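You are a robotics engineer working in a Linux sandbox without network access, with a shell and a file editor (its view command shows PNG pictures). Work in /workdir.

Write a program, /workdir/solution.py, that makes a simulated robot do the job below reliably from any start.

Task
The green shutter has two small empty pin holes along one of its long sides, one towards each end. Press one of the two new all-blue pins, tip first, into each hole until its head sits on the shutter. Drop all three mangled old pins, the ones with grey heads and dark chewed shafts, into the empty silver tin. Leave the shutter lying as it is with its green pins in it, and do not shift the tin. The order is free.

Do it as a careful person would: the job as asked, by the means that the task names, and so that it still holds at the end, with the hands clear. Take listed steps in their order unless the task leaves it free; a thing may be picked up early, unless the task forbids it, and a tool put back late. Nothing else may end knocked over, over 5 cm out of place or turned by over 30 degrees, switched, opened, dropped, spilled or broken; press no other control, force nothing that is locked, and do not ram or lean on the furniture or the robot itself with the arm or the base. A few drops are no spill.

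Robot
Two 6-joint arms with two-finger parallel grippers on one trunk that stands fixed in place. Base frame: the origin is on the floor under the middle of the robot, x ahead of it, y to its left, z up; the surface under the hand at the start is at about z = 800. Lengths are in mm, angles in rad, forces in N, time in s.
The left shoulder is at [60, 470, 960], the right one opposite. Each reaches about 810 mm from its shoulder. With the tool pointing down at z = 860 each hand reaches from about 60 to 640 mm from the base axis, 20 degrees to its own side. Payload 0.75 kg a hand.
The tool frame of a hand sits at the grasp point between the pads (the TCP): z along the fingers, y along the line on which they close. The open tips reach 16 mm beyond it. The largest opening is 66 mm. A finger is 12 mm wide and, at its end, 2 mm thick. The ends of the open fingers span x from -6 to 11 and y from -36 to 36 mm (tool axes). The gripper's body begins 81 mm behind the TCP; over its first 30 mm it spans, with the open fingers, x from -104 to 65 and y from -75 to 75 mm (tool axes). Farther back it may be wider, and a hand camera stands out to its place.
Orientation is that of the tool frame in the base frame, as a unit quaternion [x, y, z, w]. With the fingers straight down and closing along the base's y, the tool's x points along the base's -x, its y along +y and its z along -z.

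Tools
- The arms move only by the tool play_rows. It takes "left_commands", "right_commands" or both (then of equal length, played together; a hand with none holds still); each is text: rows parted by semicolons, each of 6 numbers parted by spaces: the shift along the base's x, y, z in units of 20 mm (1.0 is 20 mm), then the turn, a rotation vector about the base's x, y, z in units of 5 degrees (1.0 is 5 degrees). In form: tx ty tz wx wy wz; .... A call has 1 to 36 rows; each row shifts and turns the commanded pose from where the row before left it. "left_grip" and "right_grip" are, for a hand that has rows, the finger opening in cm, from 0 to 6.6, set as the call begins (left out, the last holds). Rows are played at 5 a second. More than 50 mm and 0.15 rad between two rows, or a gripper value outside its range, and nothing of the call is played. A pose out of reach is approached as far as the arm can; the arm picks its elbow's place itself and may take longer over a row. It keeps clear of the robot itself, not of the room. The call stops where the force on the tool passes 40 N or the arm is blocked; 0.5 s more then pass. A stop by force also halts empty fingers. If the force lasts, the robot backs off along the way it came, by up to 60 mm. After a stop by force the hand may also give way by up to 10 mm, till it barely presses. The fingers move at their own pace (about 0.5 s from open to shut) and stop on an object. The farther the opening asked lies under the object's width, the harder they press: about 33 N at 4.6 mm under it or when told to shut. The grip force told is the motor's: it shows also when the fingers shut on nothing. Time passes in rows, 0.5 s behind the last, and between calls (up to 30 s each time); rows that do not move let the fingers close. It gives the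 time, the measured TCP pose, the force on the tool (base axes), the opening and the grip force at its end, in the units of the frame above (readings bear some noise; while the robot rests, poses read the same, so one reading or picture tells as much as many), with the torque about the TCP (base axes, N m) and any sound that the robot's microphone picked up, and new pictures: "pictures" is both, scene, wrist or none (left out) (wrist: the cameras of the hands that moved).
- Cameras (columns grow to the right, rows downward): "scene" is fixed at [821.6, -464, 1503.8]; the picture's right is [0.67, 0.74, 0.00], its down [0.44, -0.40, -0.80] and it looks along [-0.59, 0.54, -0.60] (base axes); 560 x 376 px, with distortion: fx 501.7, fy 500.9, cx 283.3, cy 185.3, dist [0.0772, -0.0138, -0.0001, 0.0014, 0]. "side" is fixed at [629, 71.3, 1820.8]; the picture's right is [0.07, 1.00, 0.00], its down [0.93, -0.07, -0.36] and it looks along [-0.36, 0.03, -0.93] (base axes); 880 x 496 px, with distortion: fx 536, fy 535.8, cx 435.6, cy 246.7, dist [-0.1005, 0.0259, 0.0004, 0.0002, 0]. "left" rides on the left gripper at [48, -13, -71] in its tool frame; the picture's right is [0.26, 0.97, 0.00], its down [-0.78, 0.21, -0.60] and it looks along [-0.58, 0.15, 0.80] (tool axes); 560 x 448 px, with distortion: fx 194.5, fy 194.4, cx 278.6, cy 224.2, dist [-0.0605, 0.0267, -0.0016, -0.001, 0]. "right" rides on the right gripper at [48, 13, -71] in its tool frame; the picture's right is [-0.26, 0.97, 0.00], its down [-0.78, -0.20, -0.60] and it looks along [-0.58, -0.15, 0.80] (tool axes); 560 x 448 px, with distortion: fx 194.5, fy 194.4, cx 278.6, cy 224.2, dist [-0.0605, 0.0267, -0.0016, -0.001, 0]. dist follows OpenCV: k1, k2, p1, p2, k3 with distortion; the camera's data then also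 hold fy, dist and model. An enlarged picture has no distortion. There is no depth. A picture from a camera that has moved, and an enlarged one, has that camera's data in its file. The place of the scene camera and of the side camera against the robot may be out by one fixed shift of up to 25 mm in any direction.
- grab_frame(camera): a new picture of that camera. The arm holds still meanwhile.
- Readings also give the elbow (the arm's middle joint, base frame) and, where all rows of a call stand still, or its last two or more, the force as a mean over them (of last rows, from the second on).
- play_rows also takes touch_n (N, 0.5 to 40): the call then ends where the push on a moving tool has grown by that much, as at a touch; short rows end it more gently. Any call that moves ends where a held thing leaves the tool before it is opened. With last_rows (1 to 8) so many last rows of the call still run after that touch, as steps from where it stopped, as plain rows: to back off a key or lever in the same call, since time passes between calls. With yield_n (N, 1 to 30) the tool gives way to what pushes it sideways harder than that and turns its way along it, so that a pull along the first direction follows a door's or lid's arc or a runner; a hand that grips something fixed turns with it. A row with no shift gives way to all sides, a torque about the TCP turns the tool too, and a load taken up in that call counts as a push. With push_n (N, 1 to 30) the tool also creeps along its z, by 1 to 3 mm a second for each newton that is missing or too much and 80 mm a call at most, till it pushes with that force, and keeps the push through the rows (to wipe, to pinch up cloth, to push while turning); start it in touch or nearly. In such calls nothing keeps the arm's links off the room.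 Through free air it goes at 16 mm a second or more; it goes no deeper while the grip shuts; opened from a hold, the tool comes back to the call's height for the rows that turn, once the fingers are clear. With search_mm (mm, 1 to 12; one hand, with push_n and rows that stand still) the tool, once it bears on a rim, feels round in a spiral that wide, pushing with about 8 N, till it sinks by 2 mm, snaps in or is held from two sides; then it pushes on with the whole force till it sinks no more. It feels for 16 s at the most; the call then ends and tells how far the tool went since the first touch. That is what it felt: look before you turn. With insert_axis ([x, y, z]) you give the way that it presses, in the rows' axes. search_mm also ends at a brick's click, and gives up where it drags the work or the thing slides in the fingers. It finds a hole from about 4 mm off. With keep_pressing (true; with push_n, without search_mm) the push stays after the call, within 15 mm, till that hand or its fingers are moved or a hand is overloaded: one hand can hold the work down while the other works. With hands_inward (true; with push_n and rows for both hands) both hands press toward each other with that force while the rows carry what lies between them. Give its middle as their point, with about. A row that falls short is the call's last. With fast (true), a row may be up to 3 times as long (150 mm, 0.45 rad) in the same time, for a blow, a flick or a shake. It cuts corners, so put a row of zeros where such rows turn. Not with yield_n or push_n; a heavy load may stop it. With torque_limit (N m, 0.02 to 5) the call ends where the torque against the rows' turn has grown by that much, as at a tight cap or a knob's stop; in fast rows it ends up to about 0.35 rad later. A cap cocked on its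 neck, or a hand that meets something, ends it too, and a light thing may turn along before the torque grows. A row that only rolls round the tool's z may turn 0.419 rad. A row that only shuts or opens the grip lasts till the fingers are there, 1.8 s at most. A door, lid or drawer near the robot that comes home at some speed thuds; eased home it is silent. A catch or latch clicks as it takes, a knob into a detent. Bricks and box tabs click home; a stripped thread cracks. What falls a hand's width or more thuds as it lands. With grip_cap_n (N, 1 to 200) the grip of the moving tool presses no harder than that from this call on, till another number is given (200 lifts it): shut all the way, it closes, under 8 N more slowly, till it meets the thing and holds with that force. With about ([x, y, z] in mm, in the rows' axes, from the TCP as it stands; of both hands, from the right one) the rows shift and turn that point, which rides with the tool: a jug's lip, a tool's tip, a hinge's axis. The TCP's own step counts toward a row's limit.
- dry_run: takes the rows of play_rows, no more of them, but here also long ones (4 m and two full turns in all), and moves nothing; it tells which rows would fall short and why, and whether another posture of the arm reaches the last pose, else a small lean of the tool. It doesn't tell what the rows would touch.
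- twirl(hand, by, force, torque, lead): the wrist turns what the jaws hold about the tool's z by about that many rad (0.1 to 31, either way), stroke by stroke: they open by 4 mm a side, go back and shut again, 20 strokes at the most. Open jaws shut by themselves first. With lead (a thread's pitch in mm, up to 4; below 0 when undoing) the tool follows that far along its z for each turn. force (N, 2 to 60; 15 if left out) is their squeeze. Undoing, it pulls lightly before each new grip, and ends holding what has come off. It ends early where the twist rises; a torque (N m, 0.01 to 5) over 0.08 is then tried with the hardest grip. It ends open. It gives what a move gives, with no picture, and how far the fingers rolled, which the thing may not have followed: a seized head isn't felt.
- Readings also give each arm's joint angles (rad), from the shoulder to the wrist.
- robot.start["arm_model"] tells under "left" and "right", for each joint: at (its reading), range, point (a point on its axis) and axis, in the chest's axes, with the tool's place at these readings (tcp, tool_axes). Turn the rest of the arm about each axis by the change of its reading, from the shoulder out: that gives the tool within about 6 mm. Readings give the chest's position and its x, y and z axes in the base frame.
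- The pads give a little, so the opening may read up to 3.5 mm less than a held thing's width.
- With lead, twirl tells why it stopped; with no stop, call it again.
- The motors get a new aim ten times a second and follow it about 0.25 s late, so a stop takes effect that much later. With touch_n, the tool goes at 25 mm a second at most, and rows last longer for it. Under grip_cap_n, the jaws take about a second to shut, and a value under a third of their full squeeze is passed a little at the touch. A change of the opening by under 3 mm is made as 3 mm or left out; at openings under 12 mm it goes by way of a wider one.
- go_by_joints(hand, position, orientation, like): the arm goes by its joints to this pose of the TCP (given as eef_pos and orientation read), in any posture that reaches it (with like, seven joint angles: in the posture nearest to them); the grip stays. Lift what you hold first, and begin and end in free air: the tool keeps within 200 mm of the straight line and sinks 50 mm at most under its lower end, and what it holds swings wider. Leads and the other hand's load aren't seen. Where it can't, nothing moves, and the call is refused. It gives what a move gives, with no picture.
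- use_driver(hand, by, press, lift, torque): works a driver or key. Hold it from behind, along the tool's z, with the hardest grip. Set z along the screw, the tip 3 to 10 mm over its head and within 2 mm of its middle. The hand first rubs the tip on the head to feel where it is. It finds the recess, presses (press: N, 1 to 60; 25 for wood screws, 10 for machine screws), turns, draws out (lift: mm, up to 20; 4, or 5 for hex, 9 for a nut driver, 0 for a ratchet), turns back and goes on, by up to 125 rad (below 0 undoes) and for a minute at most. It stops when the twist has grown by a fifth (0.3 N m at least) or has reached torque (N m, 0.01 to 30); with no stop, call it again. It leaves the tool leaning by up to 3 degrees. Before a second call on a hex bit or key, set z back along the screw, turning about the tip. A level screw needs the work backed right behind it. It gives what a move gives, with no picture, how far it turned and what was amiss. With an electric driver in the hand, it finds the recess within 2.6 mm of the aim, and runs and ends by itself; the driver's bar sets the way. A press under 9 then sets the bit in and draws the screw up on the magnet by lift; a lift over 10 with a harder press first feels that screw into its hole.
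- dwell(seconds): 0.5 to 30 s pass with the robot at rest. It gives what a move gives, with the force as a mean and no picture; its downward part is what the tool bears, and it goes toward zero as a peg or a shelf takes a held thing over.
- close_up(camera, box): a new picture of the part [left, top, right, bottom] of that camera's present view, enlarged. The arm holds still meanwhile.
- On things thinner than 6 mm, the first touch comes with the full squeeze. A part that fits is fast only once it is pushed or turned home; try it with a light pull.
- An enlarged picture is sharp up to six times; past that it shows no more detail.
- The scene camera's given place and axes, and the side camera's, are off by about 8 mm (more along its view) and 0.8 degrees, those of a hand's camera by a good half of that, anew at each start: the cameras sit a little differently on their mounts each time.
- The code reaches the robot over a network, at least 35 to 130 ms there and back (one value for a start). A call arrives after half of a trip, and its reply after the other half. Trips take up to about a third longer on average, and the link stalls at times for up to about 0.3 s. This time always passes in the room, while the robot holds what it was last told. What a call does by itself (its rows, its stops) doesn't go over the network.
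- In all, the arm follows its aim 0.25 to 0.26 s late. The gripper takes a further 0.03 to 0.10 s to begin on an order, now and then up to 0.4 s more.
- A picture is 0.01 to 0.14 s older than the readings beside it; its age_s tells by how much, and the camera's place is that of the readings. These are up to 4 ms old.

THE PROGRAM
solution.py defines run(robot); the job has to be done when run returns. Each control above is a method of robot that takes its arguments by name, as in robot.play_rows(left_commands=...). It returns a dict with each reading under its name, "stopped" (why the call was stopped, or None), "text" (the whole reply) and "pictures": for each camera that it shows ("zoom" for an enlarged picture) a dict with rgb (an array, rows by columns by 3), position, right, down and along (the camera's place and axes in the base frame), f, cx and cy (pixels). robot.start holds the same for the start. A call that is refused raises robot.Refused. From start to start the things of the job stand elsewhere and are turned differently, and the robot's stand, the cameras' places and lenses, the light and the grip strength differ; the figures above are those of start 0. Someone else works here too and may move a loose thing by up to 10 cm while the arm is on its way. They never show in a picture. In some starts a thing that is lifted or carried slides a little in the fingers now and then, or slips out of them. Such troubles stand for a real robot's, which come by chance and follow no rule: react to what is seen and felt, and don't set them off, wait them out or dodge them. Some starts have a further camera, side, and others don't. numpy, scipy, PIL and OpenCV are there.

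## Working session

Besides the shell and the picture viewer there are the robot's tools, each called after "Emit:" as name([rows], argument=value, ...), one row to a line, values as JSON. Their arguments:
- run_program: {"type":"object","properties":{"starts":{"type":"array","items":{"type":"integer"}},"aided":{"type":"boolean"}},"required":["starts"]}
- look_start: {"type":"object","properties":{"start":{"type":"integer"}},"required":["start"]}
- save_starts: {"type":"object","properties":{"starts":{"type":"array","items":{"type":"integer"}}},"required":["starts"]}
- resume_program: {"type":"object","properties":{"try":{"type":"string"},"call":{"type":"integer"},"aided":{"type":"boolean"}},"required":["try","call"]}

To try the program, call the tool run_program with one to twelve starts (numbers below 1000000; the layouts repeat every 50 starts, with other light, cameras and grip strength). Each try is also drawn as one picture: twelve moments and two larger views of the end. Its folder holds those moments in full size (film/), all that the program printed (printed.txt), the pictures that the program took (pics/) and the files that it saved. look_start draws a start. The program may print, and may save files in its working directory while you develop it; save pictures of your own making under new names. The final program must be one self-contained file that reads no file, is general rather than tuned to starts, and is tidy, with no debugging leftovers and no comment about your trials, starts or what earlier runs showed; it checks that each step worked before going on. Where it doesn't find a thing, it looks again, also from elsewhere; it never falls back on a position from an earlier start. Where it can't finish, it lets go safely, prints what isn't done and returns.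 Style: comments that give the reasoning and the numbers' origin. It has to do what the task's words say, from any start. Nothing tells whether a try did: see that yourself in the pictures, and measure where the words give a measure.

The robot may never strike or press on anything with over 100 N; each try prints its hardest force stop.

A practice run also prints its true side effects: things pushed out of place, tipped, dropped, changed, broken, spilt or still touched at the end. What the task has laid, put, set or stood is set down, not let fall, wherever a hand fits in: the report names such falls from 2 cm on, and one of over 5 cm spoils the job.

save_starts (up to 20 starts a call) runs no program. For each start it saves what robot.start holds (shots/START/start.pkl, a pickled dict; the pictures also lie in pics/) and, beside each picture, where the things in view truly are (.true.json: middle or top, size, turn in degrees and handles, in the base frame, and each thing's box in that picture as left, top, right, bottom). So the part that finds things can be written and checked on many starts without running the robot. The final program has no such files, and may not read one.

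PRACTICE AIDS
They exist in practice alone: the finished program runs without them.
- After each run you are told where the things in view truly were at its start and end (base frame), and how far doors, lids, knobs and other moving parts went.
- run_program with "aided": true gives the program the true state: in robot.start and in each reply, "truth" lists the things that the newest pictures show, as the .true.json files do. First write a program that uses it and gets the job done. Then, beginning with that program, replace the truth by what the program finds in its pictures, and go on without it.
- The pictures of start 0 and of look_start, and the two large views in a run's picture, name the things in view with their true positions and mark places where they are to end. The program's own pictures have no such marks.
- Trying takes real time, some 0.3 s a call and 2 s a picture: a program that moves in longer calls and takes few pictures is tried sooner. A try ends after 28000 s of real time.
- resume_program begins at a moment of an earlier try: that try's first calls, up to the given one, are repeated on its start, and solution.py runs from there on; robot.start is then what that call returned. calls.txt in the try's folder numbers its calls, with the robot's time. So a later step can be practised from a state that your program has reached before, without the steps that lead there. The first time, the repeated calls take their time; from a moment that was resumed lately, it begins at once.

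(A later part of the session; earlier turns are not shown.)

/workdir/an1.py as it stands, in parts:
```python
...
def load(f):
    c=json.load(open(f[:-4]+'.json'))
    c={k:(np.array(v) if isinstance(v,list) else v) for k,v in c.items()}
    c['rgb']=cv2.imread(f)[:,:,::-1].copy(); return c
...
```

```bash
cd /workdir && ls && cat lib1.py && cat kin.py && cat exp.py
```

```text
an1.py
an2.py
exp.py
kin.py
lib0.py
lib1.py
model0.py
pics
runs
sheet.py
shots
solution.py
start0
truth.py
view
import numpy as np, cv2, pickle
from scipy import ndimage as ni, optimize as op
from scipy.spatial.transform import Rotation as Rot
np.set_printoptions(precision=1,suppress=True,linewidth=200)
Z=np.array([0,0,1.])
def unit(v): return np.asarray(v,float)/np.linalg.norm(v)
def frame(x,z): return Rot.from_matrix(np.array([x,np.cross(z,x),z]).T)
def grasp_R(u,al):
    u=unit([u[0],u[1],0]); return frame(np.cos(al)*u+np.sin(al)*Z,np.sin(al)*u-np.cos(al)*Z)
def insert_R(psi,al):
    h=np.array([np.cos(psi),np.sin(psi),0]); return frame(-np.sin(al)*h-np.cos(al)*Z,np.cos(al)*h-np.sin(al)*Z)
DOWN=Rot.from_quat([0,1,0,0])
LOGF=open('log.txt','w')
def log(*a): print(*a,file=LOGF,flush=True)
class View:
    def __init__(s,c,shift=np.zeros(3)):
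        s.rgb=c['rgb']; s.pos=np.array(c['position'])+shift; s.axes=np.array([c['right'],c['down'],c['along']])
        s.K=np.array([[c['f'],0,c['cx']],[0,c.get('fy',c['f']),c['cy']],[0,0,1]]); s.dist=np.array(c.get('dist',np.zeros(5)),float); s.f=c['f']
    def rays(s,uv):
        uv=np.asarray(uv,float); xy=cv2.undistortPoints(uv.reshape(-1,1,2),s.K,s.dist)[:,0]
        d=np.c_[xy,np.ones(len(xy))]@s.axes; d/=np.linalg.norm(d,axis=1)[:,None]
        return d.reshape(uv.shape[:-1]+(3,))
    def pixel(s,P):
        P=np.asarray(P,float); d=(P.reshape(-1,3)-s.pos)@s.axes.T
        return cv2.projectPoints(d,np.zeros(3),np.zeros(3),s.K,s.dist)[0].reshape(P.shape[:-1]+(2,))
    def on_plane(s,uv,p,n=Z):
        d=s.rays(uv); return s.pos+d*(((np.asarray(p)-s.pos)@n)/(d@n))[...,None]
SLACK=np.array([3,11,6,3,4,3])/1000
class Arm:
    def __init__(s,robot,hand,model):
        s.robot,s.hand=robot,hand; s.m=model; s.mount=np.zeros(3); s.play=np.zeros(6)
        s.read(robot.start); s.cp,s.cR=s.p.copy(),s.R
    def read(s,r):
        h=s.hand; s.r=r
        s.p=np.array(r[h+'_eef_pos'],float); s.R=Rot.from_quat(r[h+'_orientation']); s.q=np.array(r[h+'_joint angles'])
        s.F=np.array(r.get(h+'_mean force',r[h+'_force'])); s.gap=r[h+'_finger_gap']; s.T=np.array(r[h+'_wrist_torque'])
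    def jac(s):
        m=s.m; R=Rot.identity(); t=np.zeros(3); A=[];P=[]
        for j in (0,1,3,4,5,6):
            a=R.apply(unit(m['axis'][j])); p=R.apply(m['point'][j])+t
            r=Rot.from_rotvec(a*(s.q[j]-m['at'][j])); R=r*R; t=r.apply(t-p)+p; A.append(a);P.append(p)
        x=R.apply(m['tcp'])+t
        return np.array([np.r_[np.cross(a,x-p),a] for a,p in zip(A,P)]).T
    def rows(s,rows,grip=None,tag='',**kw):
        if grip is not None: kw[s.hand+'_grip']=grip/10
        txt=';'.join(' '.join('%.5f'%x for x in np.r_[np.array(r[:3])/20,np.degrees(r[3:])/5]) for r in rows)
        r=s.robot.play_rows(**{s.hand+'_commands':txt},**kw)
        s.read(r); J=s.jac()
        for w in rows:
            s.cp=s.cp+w[:3]; s.cR=Rot.from_rotvec(w[3:])*s.cR
            s.play=np.clip(s.play+np.linalg.solve(J,w)/SLACK,-1,1)
        log(tag,'t%.1f'%r['clock'],'cmd',s.cp,'is',s.p,'rot',np.degrees((s.R*s.cR.inv()).as_rotvec()),'F',s.F,'T',s.T*1000,'gap',s.gap,r[s.hand+'_gripper_force'],r['stopped'] or '',[k for k in r if not k.startswith(('left','right','chest')) and k not in ('stopped','text','clock','truth','pictures')] or '')
        if r['stopped']: s.cp,s.cR=s.p.copy(),s.R
        return r
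    def step(s,w,step=25,hold=0,**kw):
        n=int(max(np.ceil(np.linalg.norm(w[:3])/step),np.ceil(np.linalg.norm(w[3:])/0.1),1))
        return s.rows([np.array(w)/n]*n+[np.zeros(6)]*hold,**kw)
    def to(s,p,R=None,**kw):
        R=s.cR if R is None else R
        return s.step(np.r_[np.array(p)-s.cp,(R*s.cR.inv()).as_rotvec()],**kw)
    def by(s,d,**kw): return s.to(s.cp+d,**kw)
    def settle(s,p,R,tol=1.1,tries=5,**kw):
        for k in range(tries):
            e=np.r_[np.array(p)-s.p,(R*s.R.inv()).as_rotvec()]
            if np.linalg.norm(e[:3])<tol and np.linalg.norm(e[3:])<0.012: return
            J=s.jac(); dq=np.linalg.solve(J,e)
            dq=dq+np.where(abs(dq)>0.0025,0.7*SLACK*(np.sign(dq)-s.play),0)
            s.step(J@dq,step=15,hold=1,tag=' settle %.1f %.2f'%(np.linalg.norm(e[:3]),np.degrees(np.linalg.norm(e[3:]))),**kw)
    def tool(s,x): return s.p+s.R.apply(x)
    def look(s):
        c=s.robot.grab_frame(camera=s.hand)['pictures'][s.hand]; s.wide=c
        return View(c,s.R.apply(s.mount))
    def zoom(s,P,half):
        c=s.c0; ax=s.R.apply(s.R0.inv().apply(np.array([c['right'],c['down'],c['along']])))
        v=View(dict(c,position=s.p+s.R.apply(s.R0.inv().apply(c['position']-s.p0)),right=ax[0],down=ax[1],along=ax[2]),s.R.apply(s.mount))
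        u,v=v.pixel(P); w=half;h=half*0.8
        u=np.clip(u,w,560-w);v=np.clip(v,h,448-h)
        return View(s.robot.close_up(camera=s.hand,box=[int(u-w),int(v-h),int(u+w),int(v+h)])['pictures']['zoom'],s.R.apply(s.mount))
    def prime(s):
        s.look(); s.c0,s.p0,s.R0=s.wide,s.p.copy(),s.R
def finger_corners(a,v):
    red=cv2.GaussianBlur(v.rgb[:,:,0].astype(np.float32),(0,0),0.8)
    dark=(red<0.6*np.percentile(red,70))&~cv2.dilate(blue_mask(v.rgb).astype(np.uint8),np.ones((15,15))).astype(bool)
    lab,n=ni.label(dark); keep=[k for k in np.unique(lab[-1]) if k]
    ys,xs=np.nonzero(np.isin(lab,keep)); uv=np.c_[xs,ys]
    P=a.R.inv().apply(v.on_plane(uv,a.tool([0,0,16]),a.R.apply(Z))-a.p)
    out=[]
    for s in (-1,1):
        ok=(abs(P[:,1]-s*(a.gap/2+1.5))<11)&(abs(P[:,0]-6)<12)
        out.append(uv[ok][np.argmax(P[ok,0]-s*P[ok,1])])
    return np.array(out,float)
def calibrate(a,v):
    uv=finger_corners(a,v); d=v.rays(uv); T=a.tool([[6,s*(a.gap/2+1.5),16] for s in (-1,1)])
    A=[np.eye(3)-np.outer(x,x) for x in d]
    c=np.linalg.solve(sum(A),sum(M@t for M,t in zip(A,T)))
    m=a.mount+a.R.inv().apply(c-v.pos); log('mount',m,'gap',a.gap,uv.ravel()); return m
def blue_mask(rgb):
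    f=cv2.GaussianBlur(rgb.astype(np.float32),(0,0),0.8)
    return (f[...,2]>1.05*f[...,1]+3)&(f[...,2]>0.6*f[...,0])
def blue_ends(v):
    m=blue_mask(v.rgb); lab,n=ni.label(cv2.dilate(m.astype(np.uint8),np.ones((5,5))))
    k=np.argmax(np.bincount(lab[m])); ys,xs=np.nonzero((lab==k)&m); uv=np.c_[xs,ys].astype(float)
    c=uv.mean(0); e=np.linalg.svd(uv-c,full_matrices=False)[2]; t=(uv-c)@e[0]; w=(uv-c)@e[1]
    L=np.ptp(t); ends=[]
    for sel,tt in ((t<t.min()+0.12*L,t.min()),(t>t.max()-0.12*L,t.max())):
        ends.append((np.ptp(w[sel]),c+tt*e[0]+(w[sel].max()+w[sel].min())/2*e[1]))
    ends.sort(key=lambda x:x[0]); return ends[1][1],ends[0][1]
def lying_pin(v):
    h,t=v.rays(np.array(blue_ends(v)))
    def ends(k):
        H=v.pos+k*h; return H,v.pos+t*(H[2]-5.3-v.pos[2])/t[2]
    k=op.brentq(lambda k:np.linalg.norm(np.subtract(*ends(k)))-76,30,900)
    return ends(k)
def hole_fit(v,near):
    g=ni.gaussian_filter(v.rgb.astype(np.float32).mean(2),1); b=ni.binary_dilation(blue_mask(v.rgb),iterations=5)
    m=(g<0.55*np.median(g))&~b; lab,n=ni.label(m); u=v.pixel(near)
    k=min(range(1,n+1),key=lambda k:np.hypot(*(np.array(ni.center_of_mass(lab==k))[::-1]-u))+(1e4 if (lab==k).sum()<300 else 0))
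    ys,xs=np.nonzero(lab==k); cx,cy=xs.mean(),ys.mean(); r=np.sqrt(len(xs)/np.pi); P=[]
    for t in np.linspace(0,2*np.pi,168,endpoint=False):
        rr=np.arange(0.5*r,1.6*r,0.25); at=[cy+rr*np.sin(t),cx+rr*np.cos(t)]; val=ni.map_coordinates(g,at,order=1)
        if ni.map_coordinates(b.astype(float),at,order=0).any(): continue
        d=np.gradient(val); i=d.argmax(); w=np.clip(d-0.4*d[i],0,None)*(abs(rr-rr[i])<4); R=(w*rr).sum()/w.sum()
        P.append((cx+R*np.cos(t),cy+R*np.sin(t)))
    D=v.rays(np.array(P))
    def pts(w):
        d=Rot.from_rotvec([w[0],w[1],0]).apply(D); return d[:,:2]/-d[:,2:]
    p=pts([0,0]); o=op.least_squares(lambda x:np.linalg.norm(pts(x)-x[2:4],axis=1)/x[4]-1,[0,0,*p.mean(0),p.std(0).mean()*1.41])
    Q=Rot.from_rotvec([*o.x[:2],0]).inv()
    return v.pos+Q.apply(np.r_[o.x[2:4],-1])*4.2/o.x[4],Q.apply(Z)
def truth(r,name): return [(t['centre'],t['tilt'],t['yaw']) for t in r.get('truth',[]) if t['name']==name]
import numpy as np
from scipy.spatial.transform import Rotation as Rot
class Kin:
    def __init__(s,m,chest=(0,0,960)):
        s.m=m; s.at=np.array(m['at']); s.pt=np.array(m['point'])+chest; s.ax=np.array(m['axis']); s.tcp=np.array(m['tcp'])+chest
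        s.R0=Rot.from_matrix(np.array(m['tool_axes']).T); s.J=[0,1,3,4,5,6]
    def fk(s,q):
        R=Rot.identity(); t=np.zeros(3); A=[];P=[]
        for j in s.J:
            a=R.apply(s.ax[j]/np.linalg.norm(s.ax[j])); p=R.apply(s.pt[j])+t
            r=Rot.from_rotvec(a*(q[j]-s.at[j])); R=r*R; t=r.apply(t-p)+p; A.append(a);P.append(p)
        x=R.apply(s.tcp)+t
        J=np.array([np.r_[np.cross(a,x-p),a] for a,p in zip(A,P)]).T
        return x,R*s.R0,J
def st(a,tag):
    r=a.robot.grab_frame(camera=a.hand); t=truth(r,'new shutter pin'); return t[0]
def run(robot):
    r=robot.dwell(seconds=0.5); robot.start.update(r)
    a=Arm(robot,'right',MODEL['right']); a.mount=np.array([-2.5,-2.7,2.8]); a.prime()
    p0,R0=a.p.copy()+[-0.5,-1.5,0],a.R
    out=open('res.txt','w')
    for off,sm,pn in [((0,0),4,8),((3,0),4,8),((-3,0),4,8),((0,3),4,8),((0,-3),4,8),((3,3),6,8),((-3,-3),6,8),((-3,3),6,8),((3,-3),6,8),((1,1),2,5),((-1,-1),2,5),((2,-2),4,5)]:
        a.settle(p0+[*off,6],R0); a.settle(p0+[*off,-2],R0,tries=2); s0=st(a,''); t0=a.r['clock']
        r=a.rows([np.zeros(6)]*3,push_n=pn,search_mm=sm,insert_axis=[0,0,-1])
        print(off,sm,pn,s0,'->',st(a,''),'%.1f s'%(r['clock']-t0),r.get('the right tool went since the first touch'),r['stopped'][29:90] if r['stopped'] else None,r.get('heard'),file=out,flush=True)
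        a.step(np.r_[0,0,p0[2]+16-a.p[2],0,0,0],step=4)
    print(a.robot.grab_frame(camera='side')['truth'],file=out,flush=True)
```

```bash
cd /workdir && cat truth.py sheet.py an1.py; ls runs; ls shots/0 shots/0/pics; python3 -c "
import pickle
s=pickle.load(open('shots/0/start.pkl','rb'))
print(s.keys())
print(s['arm_model'])
print({k:(v.keys()) for k,v in s['pictures'].items()})
"
```

```text
import pickle,json,os,glob
def truth(i):
    T={}
    for f in glob.glob(f'shots/{i}/pics/*.true.json'):
        for t in json.load(open(f))['things']:
            T[(t['name'],tuple(t.get('centre',t.get('top',[]))))]=t
    return [T[k] for k in sorted(T)]
if __name__=='__main__':
  for i in range(30):
    s=pickle.load(open(f'shots/{i}/start.pkl','rb'))
    P=s['pictures']
    print(i,len(P), s['left_eef_pos'],s['right_eef_pos'], P['scene']['position'], P.get('side',{}).get('position'))
    for t in truth(i):
        if 'size' not in t: print('    ',t); continue
        print('    ',t['name'][:7],t['centre'],t['size'] if t['name'][0] in 'gs' else '',t['yaw'],t['tilt'], {a:b for a,b in t.items() if a not in ('name','centre','size','yaw','tilt','foot_top_z','box')} or '')
import sys,cv2,numpy as np
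def sheet(files,out,cols=3,w=560):
    ims=[]
    for f in files:
        im=cv2.imread(f) if isinstance(f,str) else f
        s=w/im.shape[1]; im=cv2.resize(im,None,fx=s,fy=s,interpolation=cv2.INTER_AREA if s<1 else cv2.INTER_CUBIC)
        if isinstance(f,str): cv2.putText(im,f[-32:],(3,12),0,0.45,(255,255,0),1)
        ims.append(im)
    h=max(i.shape[0] for i in ims)
    rows=(len(ims)+cols-1)//cols
    S=np.zeros((rows*h,cols*w,3),np.uint8)
    for k,i in enumerate(ims): S[k//cols*h:k//cols*h+i.shape[0],k%cols*w:k%cols*w+i.shape[1]]=i[:,:w]
    cv2.imwrite(out,S)
if __name__=='__main__':
    sheet(sys.argv[4:],sys.argv[1],int(sys.argv[2]),int(sys.argv[3]))
import numpy as np,cv2,json,glob,sys
from scipy import ndimage as ni, optimize as op
from scipy.spatial.transform import Rotation as Rot
np.set_printoptions(precision=2,suppress=True,linewidth=200)
def load(f):
    c=json.load(open(f[:-4]+'.json'))
    c={k:(np.array(v) if isinstance(v,list) else v) for k,v in c.items()}
    c['rgb']=cv2.imread(f)[:,:,::-1].copy(); return c
def rays(c,uv):
    uv=np.asarray(uv,float).reshape(-1,2)
    K=np.array([[c['f'],0,c['cx']],[0,c.get('fy',c['f']),c['cy']],[0,0,1]])
    xy=cv2.undistortPoints(uv[:,None],K,c.get('dist',np.zeros(5)))[:,0]
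    return xy[:,:1]*c['right']+xy[:,1:]*c['down']+c['along']
def hole_edge(c):
    g=c['rgb'].astype(np.float32).mean(2); g=ni.gaussian_filter(g,1)
    m=g<0.55*np.median(g); lab,n=ni.label(m); 
    k=min(range(1,n+1),key=lambda k:np.hypot(*(np.array(ni.center_of_mass(lab==k))-[224,280]))+(1e4 if (lab==k).sum()<300 else 0))
    ys,xs=np.nonzero(lab==k); cx,cy=xs.mean(),ys.mean(); r=np.sqrt(len(xs)/np.pi)
    P=[]
    for t in np.linspace(0,2*np.pi,168,endpoint=False):
        rr=np.arange(0.6*r,1.4*r,0.25); v=ni.map_coordinates(g,[cy+rr*np.sin(t),cx+rr*np.cos(t)],order=1)
        d=np.gradient(v); i=d.argmax(); w=np.clip(d-0.4*d[i],0,None)*(abs(rr-rr[i])<4); R=(w*rr).sum()/w.sum()
        P.append((cx+R*np.cos(t),cy+R*np.sin(t)))
    return np.array(P)
if __name__=='__main__':
  for st,S in ((0,(600,50)),(2,(600,150)),(12,(650,100))):
    for i in (13,17,21,37,41,45):
        c=load(f'runs/005_start{st}/pics/{i:03d}_zoom.png'); D=rays(c,hole_edge(c))
        def pts(w):
            d=Rot.from_rotvec([w[0],w[1],0]).apply(D); return d[:,:2]/-d[:,2:]
        def res(x): return (np.linalg.norm(pts(x)-x[2:4],axis=1)/x[4]-1)
        p=pts([0,0]); o=op.least_squares(res,[0,0,*p.mean(0),p.std(0).mean()*1.41])
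        h=c['position'][2]-887
        print(st,i,'tilt',np.degrees(o.x[:2]),'diam if h ok %.2f'%(2*o.x[4]*h),'h %.1f'%h,'h(8.5) %.1f'%(4.25/o.x[4]),'hole',c['position'][:2]+o.x[2:4]*4.25/o.x[4]-[S[0]-167,S[1]+(545 if i>30 else -545)],'raw',c['position'][:2]+p.mean(0)*h-[S[0]-167,S[1]+(545 if i>30 else -545)],'rms %.4f'%o.fun.std())
003_start0
004_start0
005_start0
005_start12
005_start2
006_start0
007_start0
008_start0
009_start0
010_start0
011_start0
012_start0
shots/0:
pics
start.pkl

shots/0/pics:
000_left.json
000_left.png
000_left.true.json
000_right.json
000_right.png
000_right.true.json
000_scene.json
000_scene.png
000_scene.true.json
000_side.json
000_side.png
000_side.true.json
dict_keys(['stopped', 'text', 'clock', 'left_eef_pos', 'left_orientation', 'left_force', 'left_wrist_torque', 'left_finger_gap', 'left_gripper_force', 'left_joint angles', 'left_elbow', 'right_eef_pos', 'right_orientation', 'right_force', 'right_wrist_torque', 'right_finger_gap', 'right_gripper_force', 'right_joint angles', 'right_elbow', 'chest position', 'chest axes', 'pictures', 'arm_model'])
{'left': {'at': [0.87319, 0.11606, 0.0, 1.35246, 0.00017, 1.68581, 0.87179], 'range': [[-3.05433, 3.05433], [-1.81514, 1.22173], [0.0, 0.0], [0.03491, 3.10669], [-3.05433, 3.05433], [-1.8326, 2.19911], [-3.05433, 3.05433]], 'point': [[60.0, 470.0, -48.0], [60.0, 470.0, 0.0], [60.0, 470.0, 0.0], [120.3, 398.1, 291.1], [248.1, 245.6, 311.5], [312.0, 169.3, 321.7], [311.2, 170.4, 217.0]], 'axis': [[0.0, 0.0, -1.0], [0.7664, 0.6424, 0.0], [0.0, 0.0, 0.0], [0.7664, 0.6424, 0.0], [-0.639, 0.7624, -0.1022], [0.7664, 0.6424, -0.0002], [0.0083, -0.0096, 0.9999]], 'slides': [False, False, False, False, False, False, False], 'tcp': [310.4, 171.3, 122.0], 'tool_axes': [[-1.0, 0.0005, 0.0075], [0.0006, 1.0, 0.0096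], [-0.0075, 0.0096, -0.9999]]}, 'right': {'at': [1.04632, 0.21276, 0.0, 1.21649, 0.00035, 1.72456, 1.04301], 'range': [[-3.05433, 3.05433], [-1.81514, 1.22173], [0.0, 0.0], [0.03491, 3.10669], [-3.05433, 3.05433], [-1.8326, 2.19911], [-3.05433, 3.05433]], 'point': [[60.0, -470.0, -48.1], [60.0, -470.0, 0.0], [60.0, -470.0, 0.0], [120.9, -364.8, 280.7], [220.0, -193.4, 308.9], [269.6, -107.7, 322.9], [268.9, -108.8, 218.2]], 'axis': [[0.0, 0.0, 1.0], [-0.8656, 0.5008, 0.0], [0.0, 0.0, 0.0], [-0.8656, 0.5008, 0.0], [0.4958, 0.8569, 0.141], [-0.8656, 0.5007, 0.0004], [-0.0065, -0.0105, -0.9999]], 'slides': [False, False, False, False, False, False, False], 'tcp': [268.4, -109.8, 123.2], 'tool_axes': [[-1.0, -0.0025, 0.0058], [-0.0026, 0.9999, -0.0105], [-0.0058, -0.0105, -0.9999]]}}
{'scene': dict_keys(['position', 'right', 'down', 'along', 'f', 'cx', 'cy', 'fy', 'dist', 'model', 'age_s', 'rgb']), 'right': dict_keys(['position', 'right', 'down', 'along', 'f', 'cx', 'cy', 'fy', 'dist', 'model', 'age_s', 'rgb']), 'left': dict_keys(['position', 'right', 'down', 'along', 'f', 'cx', 'cy', 'fy', 'dist', 'model', 'age_s', 'rgb']), 'side': dict_keys(['position', 'right', 'down', 'along', 'f', 'cx', 'cy', 'fy', 'dist', 'model', 'age_s', 'rgb'])}
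```

View /workdir/start0/pics/000_side.png

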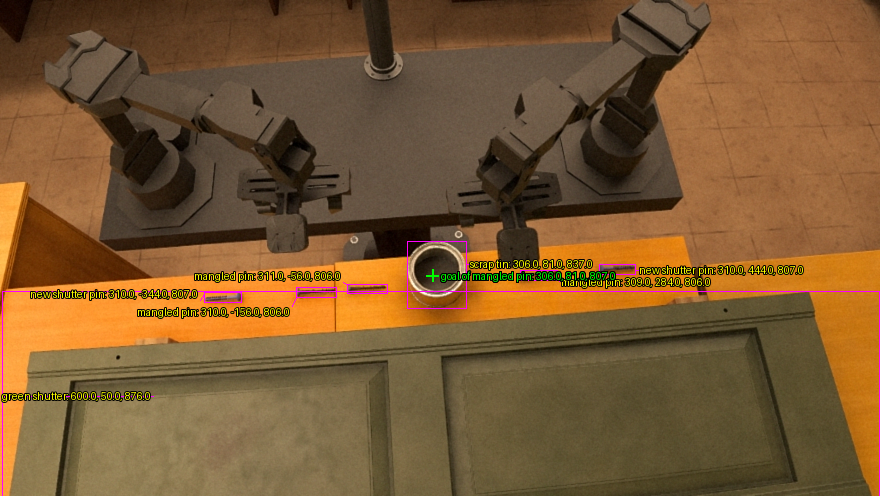

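```bash
cd /workdir && python3 truth.py | cut -c1-170 | head -130
```

```text
0 4 [310.4, 171.4, 1081.9] [268.5, -109.9, 1083.2] [ 821.6 -464.  1503.8] [ 629.    71.3 1820.8]
     green s [600.0, 50.0, 876.0] [375.0, 1435.0, 25.0] 0.0 0 
     mangled [309.0, 284.0, 806.0]  0.0 86 
     mangled [310.0, -156.0, 806.0]  1.0 86 
     mangled [311.0, -56.0, 806.0]  0.0 86 
     new shu [310.0, -344.0, 807.0]  1.0 86 
     new shu [310.0, 444.0, 807.0]  -179.0 86 
     scrap t [306.0, 81.0, 837.0] [106.0, 106.0, 74.0] -126.0 0 
1 4 [312.3, 279.6, 1115.7] [289.1, -22.5, 1058.6] [ 839.8  633.3 1417.9] [ 478.2  102.  1835.8]
     green s [600.0, 100.0, 876.0] [375.0, 1435.0, 25.0] 0.0 0 
     mangled [309.0, 334.0, 806.0]  0.0 86 
     mangled [310.0, -106.0, 806.0]  1.0 86 
     mangled [311.0, -6.0, 806.0]  0.0 86 
     new shu [310.0, -294.0, 807.0]  1.0 86 
     new shu [310.0, 494.0, 807.0]  -179.0 86 
     scrap t [321.0, 134.0, 837.0] [106.0, 106.0, 74.0] -142.0 0 
2 4 [312.3, 279.3, 1172.3] [396.1, -469.5, 1036.5] [ 114.3 -509.7 1731.8] [ 630.4 -171.1 1869.9]
     green s [600.0, 150.0, 876.0] [375.0, 1435.0, 25.0] 0.0 0 
     mangled [309.0, 384.0, 806.0]  0.0 86 
     mangled [310.0, -56.0, 806.0]  1.0 86 
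     mangled [311.0, 44.0, 806.0]  0.0 86 
     new shu [310.0, -244.0, 807.0]  1.0 86 
     new shu [310.0, 544.0, 807.0]  -179.0 86 
     old shu [767.0, -395.0, 855.0]  0.0 0 
     pine ba [600.0, -350.0, 832.0]  -90.0 0 
     scrap t [326.0, 167.0, 837.0] [106.0, 106.0, 74.0] 103.0 0 
     {'name': 'top oak drawer', 'centre': [502.0, -371.0, 702.0], 'handles': [[248.0, -371.0, 726.0]], 'moves': 'slides', 'axis': [-1.0, 0.0, 0.0], 'now': 0.0, 'shut_open
3 4 [299.8, 189.4, 1097.3] [287.5, -35.8, 1059.0] [ 645.9 -455.  1555.3] [ 619.3  178.3 1793. ]
     green s [600.0, 100.0, 876.0] [375.0, 1435.0, 25.0] 0.0 0 
     mangled [309.0, 334.0, 806.0]  0.0 86 
     mangled [310.0, -106.0, 806.0]  1.0 86 
     mangled [311.0, -6.0, 806.0]  0.0 86 
     new shu [310.0, -294.0, 807.0]  1.0 86 
     new shu [310.0, 494.0, 807.0]  -179.0 86 
     scrap t [319.0, 152.0, 837.0] [106.0, 106.0, 74.0] -1.0 0 
4 4 [292.6, 199.9, 1129.5] [280.6, -71.7, 1059.7] [ 784.6  691.4 1399.2] [ 646.   225.7 1776.6]
     green s [600.0, 100.0, 876.0] [375.0, 1435.0, 25.0] 0.0 0 
     mangled [309.0, 334.0, 806.0]  0.0 86 
     mangled [310.0, -106.0, 806.0]  1.0 86 
     mangled [311.0, -6.0, 806.0]  0.0 86 
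     new shu [310.0, -294.0, 807.0]  1.0 86 
     new shu [310.0, 494.0, 807.0]  -179.0 86 
     scrap t [310.0, 147.0, 837.0] [106.0, 106.0, 74.0] 21.0 0 
5 4 [353.9, 386.4, 1140.6] [288.6, -30.3, 1058.6] [ 879.1  639.8 1392.2] [ 339.4  337.  1808.7]
     green s [600.0, 150.0, 876.0] [375.0, 1435.0, 25.0] 0.0 0 
     mangled [309.0, 384.0, 806.0]  0.0 86 
     mangled [310.0, -56.0, 806.0]  1.0 86 
     mangled [311.0, 44.0, 806.0]  0.0 86 
     new shu [310.0, -244.0, 807.0]  1.0 86 
     new shu [310.0, 544.0, 807.0]  -179.0 86 
     scrap t [335.0, 249.0, 837.0] [106.0, 106.0, 74.0] -102.0 0 
6 4 [420.7, 399.6, 1084.4] [288.8, -24.8, 1057.8] [ 772.  -511.1 1871.8] [ 408.2  107.5 1825.5]
     green s [600.0, 150.0, 876.0] [375.0, 1435.0, 25.0] 0.0 0 
     mangled [309.0, 384.0, 806.0]  0.0 86 
     mangled [310.0, -56.0, 806.0]  1.0 86 
     mangled [311.0, 44.0, 806.0]  0.0 86 
     new shu [310.0, -244.0, 807.0]  1.0 86 
     new shu [310.0, 544.0, 807.0]  -179.0 86 
     pine ba [600.0, 650.0, 832.0]  -90.0 0 
     scrap t [302.0, 181.0, 837.0] [106.0, 106.0, 74.0] 146.0 0 
7 4 [299.5, 189.8, 1119.7] [284.4, -58.1, 1088.6] [ 678.4 -432.5 1632. ] [ 594.8  140.8 1823.2]
     green s [600.0, 50.0, 876.0] [375.0, 1435.0, 25.0] 0.0 0 
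     mangled [309.0, 284.0, 806.0]  0.0 86 
     mangled [310.0, -156.0, 806.0]  1.0 86 
     mangled [311.0, -56.0, 806.0]  0.0 86 
     new shu [310.0, -344.0, 807.0]  1.0 86 
     new shu [310.0, 444.0, 807.0]  -179.0 86 
     scrap t [306.0, 130.0, 837.0] [106.0, 106.0, 74.0] -58.0 0 
8 4 [340.4, 244.4, 1091.2] [289.3, -18.9, 1057.9] [ 646.8 -395.3 1598.7] [ 745.8  195.5 2111.3]
     green s [600.0, 100.0, 876.0] [375.0, 1435.0, 25.0] 0.0 0 
     mangled [309.0, 334.0, 806.0]  0.0 86 
     mangled [310.0, -106.0, 806.0]  1.0 86 
     mangled [311.0, -6.0, 806.0]  0.0 86 
     new shu [310.0, -294.0, 807.0]  1.0 86 
     new shu [310.0, 494.0, 807.0]  -179.0 86 
     scrap t [296.0, 150.0, 837.0] [106.0, 106.0, 74.0] 80.0 0 
9 4 [355.4, 316.8, 1061.2] [287.6, -39.3, 1058.5] [ 726.6  639.8 1511.7] [ 374.7   18.4 1837.8]
     green s [600.0, 100.0, 876.0] [375.0, 1435.0, 25.0] 0.0 0 
     mangled [309.0, 334.0, 806.0]  0.0 86 
     mangled [310.0, -106.0, 806.0]  1.0 86 
     mangled [311.0, -6.0, 806.0]  0.0 86 
     new shu [310.0, -294.0, 807.0]  1.0 86 
     new shu [310.0, 494.0, 807.0]  -179.0 86 
     pine ba [600.0, 600.0, 832.0]  -90.0 0 
     scrap t [316.0, 196.0, 837.0] [106.0, 106.0, 74.0] 158.0 0 
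10 4 [314.9, 312.3, 1185.3] [287.3, -39.6, 1059.1] [ 577.2  746.6 1523.1] [ 487.6  122.1 1816.2]
     green s [600.0, 150.0, 876.0] [375.0, 1435.0, 25.0] 0.0 0 
     mangled [309.0, 384.0, 806.0]  0.0 86 
     mangled [310.0, -56.0, 806.0]  1.0 86 
     mangled [311.0, 44.0, 806.0]  0.0 86 
     new shu [310.0, -244.0, 807.0]  1.0 86 
     new shu [310.0, 544.0, 807.0]  -179.0 86 
     scrap t [327.0, 219.0, 837.0] [106.0, 106.0, 74.0] 8.0 0 
11 4 [312.4, 278.1, 1167.5] [287.9, -33.8, 1059.5] [ 881.   387.8 1579.3] [ 742.4  -79.  2084.4]
     green s [600.0, 150.0, 876.0] [375.0, 1435.0, 25.0] 0.0 0 
     mangled [309.0, 384.0, 806.0]  0.0 86 
     mangled [310.0, -56.0, 806.0]  1.0 86 
     mangled [311.0, 44.0, 806.0]  0.0 86 
     new shu [310.0, -244.0, 807.0]  1.0 86 
     new shu [310.0, 544.0, 807.0]  -179.0 86 
     scrap t [326.0, 176.0, 837.0] [106.0, 106.0, 74.0] 64.0 0 
12 4 [331.5, 255.5, 1060.7] [284.3, -57.6, 1058.8] [ 844.1 -242.2 1623.6] [ 459.8  167.9 1842.5]
     green s [650.0, 100.0, 876.0] [375.0, 1435.0, 25.0] 0.0 0 
     mangled [359.0, 334.0, 806.0]  0.0 86 
     mangled [360.0, -106.0, 806.0]  1.0 86 
     mangled [361.0, -6.0, 806.0]  0.0 86 
     new shu [360.0, -294.0, 807.0]  1.0 86 
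     new shu [360.0, 494.0, 807.0]  -179.0 86 
     scrap t [365.0, 204.0, 837.0] [106.0, 106.0, 74.0] 129.0 0 
13 4 [297.1, 193.0, 1115.3] [285.7, -49.3, 1058.3] [ 656.4 -424.4 1571. ] [ 523.7  271.5 1802.9]
     green s [600.0, 100.0, 876.0] [375.0, 1435.0, 25.0] 0.0 0 
     mangled [309.0, 334.0, 806.0]  0.0 86 
     mangled [310.0, -106.0, 806.0]  1.0 86 
     mangled [311.0, -6.0, 806.0]  0.0 86 
     new shu [310.0, -294.0, 807.0]  1.0 86 
     new shu [310.0, 494.0, 807.0]  -179.0 86 
     scrap t [293.0, 105.0, 837.0] [106.0, 106.0, 74.0] 6.0 0 
14 4 [397.6, 275.1, 1061.1] [273.4, -96.8, 1059.9] [ 878.5  -62.6 1664.6] [ 349.5  215.1 1853.4]
     green s [600.0, 50.0, 876.0] [375.0, 1435.0, 25.0] 0.0 0 
     mangled [309.0, 284.0, 806.0]  0.0 86 
     mangled [310.0, -156.0, 806.0]  1.0 86 
     mangled [311.0, -56.0, 806.0]  0.0 86 
     new shu [310.0, -344.0, 807.0]  1.0 86 
     new shu [310.0, 444.0, 807.0]  -179.0 86 
     pine ba [600.0, 550.0, 832.0]  -90.0 0 
     scrap t [314.0, 152.0, 837.0] [106.0, 106.0, 74.0] -155.0 0 
15 4 [293.3, 199.6, 1109.7] [279.1, -78.0, 1059.6] [ 884.   948.7 1689.7] [ 586.9  190.8 1825.5]
     green s [650.0, 100.0, 876.0] [375.0, 1435.0, 25.0] 0.0 0 
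     mangled [359.0, 334.0, 806.0]  0.0 86 
     mangled [360.0, -106.0, 806.0]  1.0 86 
```

```bash
cd /workdir && ls runs/009_start0 runs/009_start0/pics | head -120; cat runs/012_start0/res.txt | cut -c1-300; cat runs/009_start0/calls.txt | cut -c1-200 | tail -30
```

```text
runs/009_start0:
calls.txt
film
film.png
log.txt
pics
printed.txt
solution.py

runs/009_start0/pics:
028_zoom.json
028_zoom.png
030_right.json
030_right.png
031_zoom.json
031_zoom.png
032_zoom.json
032_zoom.png
036_right.json
036_right.png
037_zoom.json
037_zoom.png
040_right.json
040_right.png
041_zoom.json
041_zoom.png
045_right.json
045_right.png
048_right.json
048_right.png
051_right.json
051_right.png
055_right.json
055_right.png
058_right.json
058_right.png
062_right.json
062_right.png
065_right.json
065_right.png
066_zoom.json
066_zoom.png
(0, 0) 4 8 ([431.0, -496.0, 930.0], 2, -23.0) -> ([431.0, -498.0, 911.0], 6, -21.0) 9.3 s [-1.4, -3.7, -16.9] : it sank and bears again, or is held from two sides; the com None
(3, 0) 4 8 ([435.0, -496.0, 930.0], 2, -21.0) -> ([439.0, -488.0, 927.0], 14, -26.0) 17.3 s [3.6, 8.5, -3.1] None None
(-3, 0) 4 8 ([428.0, -497.0, 934.0], 15, -24.0) -> ([430.0, -496.0, 926.0], 20, -25.0) 17.7 s [0.3, 1.0, -6.9] None None
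(0, 3) 4 8 ([431.0, -495.0, 940.0], 22, -23.0) -> ([436.0, -479.0, 903.0], 74, -39.0) 16.8 s [2.2, 13.7, -23.9] : it sank and bears again, or is held from two sides; the com None
(0, -3) 4 8 ([432.0, -497.0, 940.0], 75, -38.0) -> ([434.0, -490.0, 903.0], 75, -39.0) 17.3 s [-1.2, 8.7, 0.0] None None
(3, 3) 6 8 ([435.0, -491.0, 942.0], 76, -39.0) -> ([431.0, -501.0, 903.0], 74, -37.0) 16.5 s [-5.3, -11.0, -0.1] None None
(-3, -3) 6 8 ([429.0, -498.0, 940.0], 76, -39.0) -> ([433.0, -485.0, 903.0], 75, -41.0) 19.3 s [1.6, 13.4, -0.1] None None
(-3, 3) 6 8 ([430.0, -494.0, 940.0], 76, -39.0) -> ([428.0, -484.0, 903.0], 75, -38.0) 18.3 s [-4.5, 9.5, -0.1] None None
(3, -3) 6 8 ([436.0, -498.0, 941.0], 76, -39.0) -> ([433.0, -482.0, 903.0], 74, -38.0) 19.0 s [-3.9, 15.3, -0.2] None None
(1, 1) 2 5 ([433.0, -495.0, 942.0], 76, -39.0) -> ([437.0, -495.0, 903.0], 75, -40.0) 20.2 s [-0.8, 0.9, -0.1] None None
(-1, -1) 2 5 ([432.0, -497.0, 940.0], 76, -39.0) -> ([432.0, -496.0, 902.0], 75, -40.0) 20.7 s [-0.6, 0.6, -0.1] None None
(2, -2) 4 5 ([434.0, -498.0, 939.0], 76, -39.0) -> ([430.0, -504.0, 902.0], 75, -38.0) 18.8 s [-5.8, -6.4, -0.1] None None
[{'name': 'green shutter', 'centre': [602.0, 49.0, 876.0], 'size': [375.0, 1435.0, 25.0], 'yaw': 0.0, 'tilt': 0, 'foot_top_z': [864.0, 889.0]}, {'name': 'mangled pin', 'centre': [311.0, -56.0, 806.0], 'size': [18.0, 18.0, 76.0], 'yaw': 0.0, 'tilt': 86, 'foot_top_z': [792.0, 820.0]}, {'name': 'scrap 
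29 28.0 s play_rows
30 29.0 s play_rows
31 29.0 s grab_frame
32 29.1 s close_up
33 30.3 s play_rows
34 31.3 s play_rows
35 31.4 s grab_frame
36 31.4 s close_up
37 32.6 s play_rows
38 33.8 s play_rows
39 33.9 s grab_frame
40 35.0 s play_rows
41 36.2 s play_rows
42 36.3 s grab_frame
43 37.5 s play_rows
44 38.6 s play_rows
45 38.7 s grab_frame
46 39.9 s play_rows
47 41.1 s play_rows
48 41.1 s grab_frame
49 42.3 s play_rows
50 43.5 s play_rows
51 43.6 s grab_frame
52 44.8 s play_rows
53 45.9 s play_rows
54 46.0 s grab_frame
55 47.1 s play_rows
56 48.2 s play_rows
57 48.3 s grab_frame
58 48.4 s close_up
```

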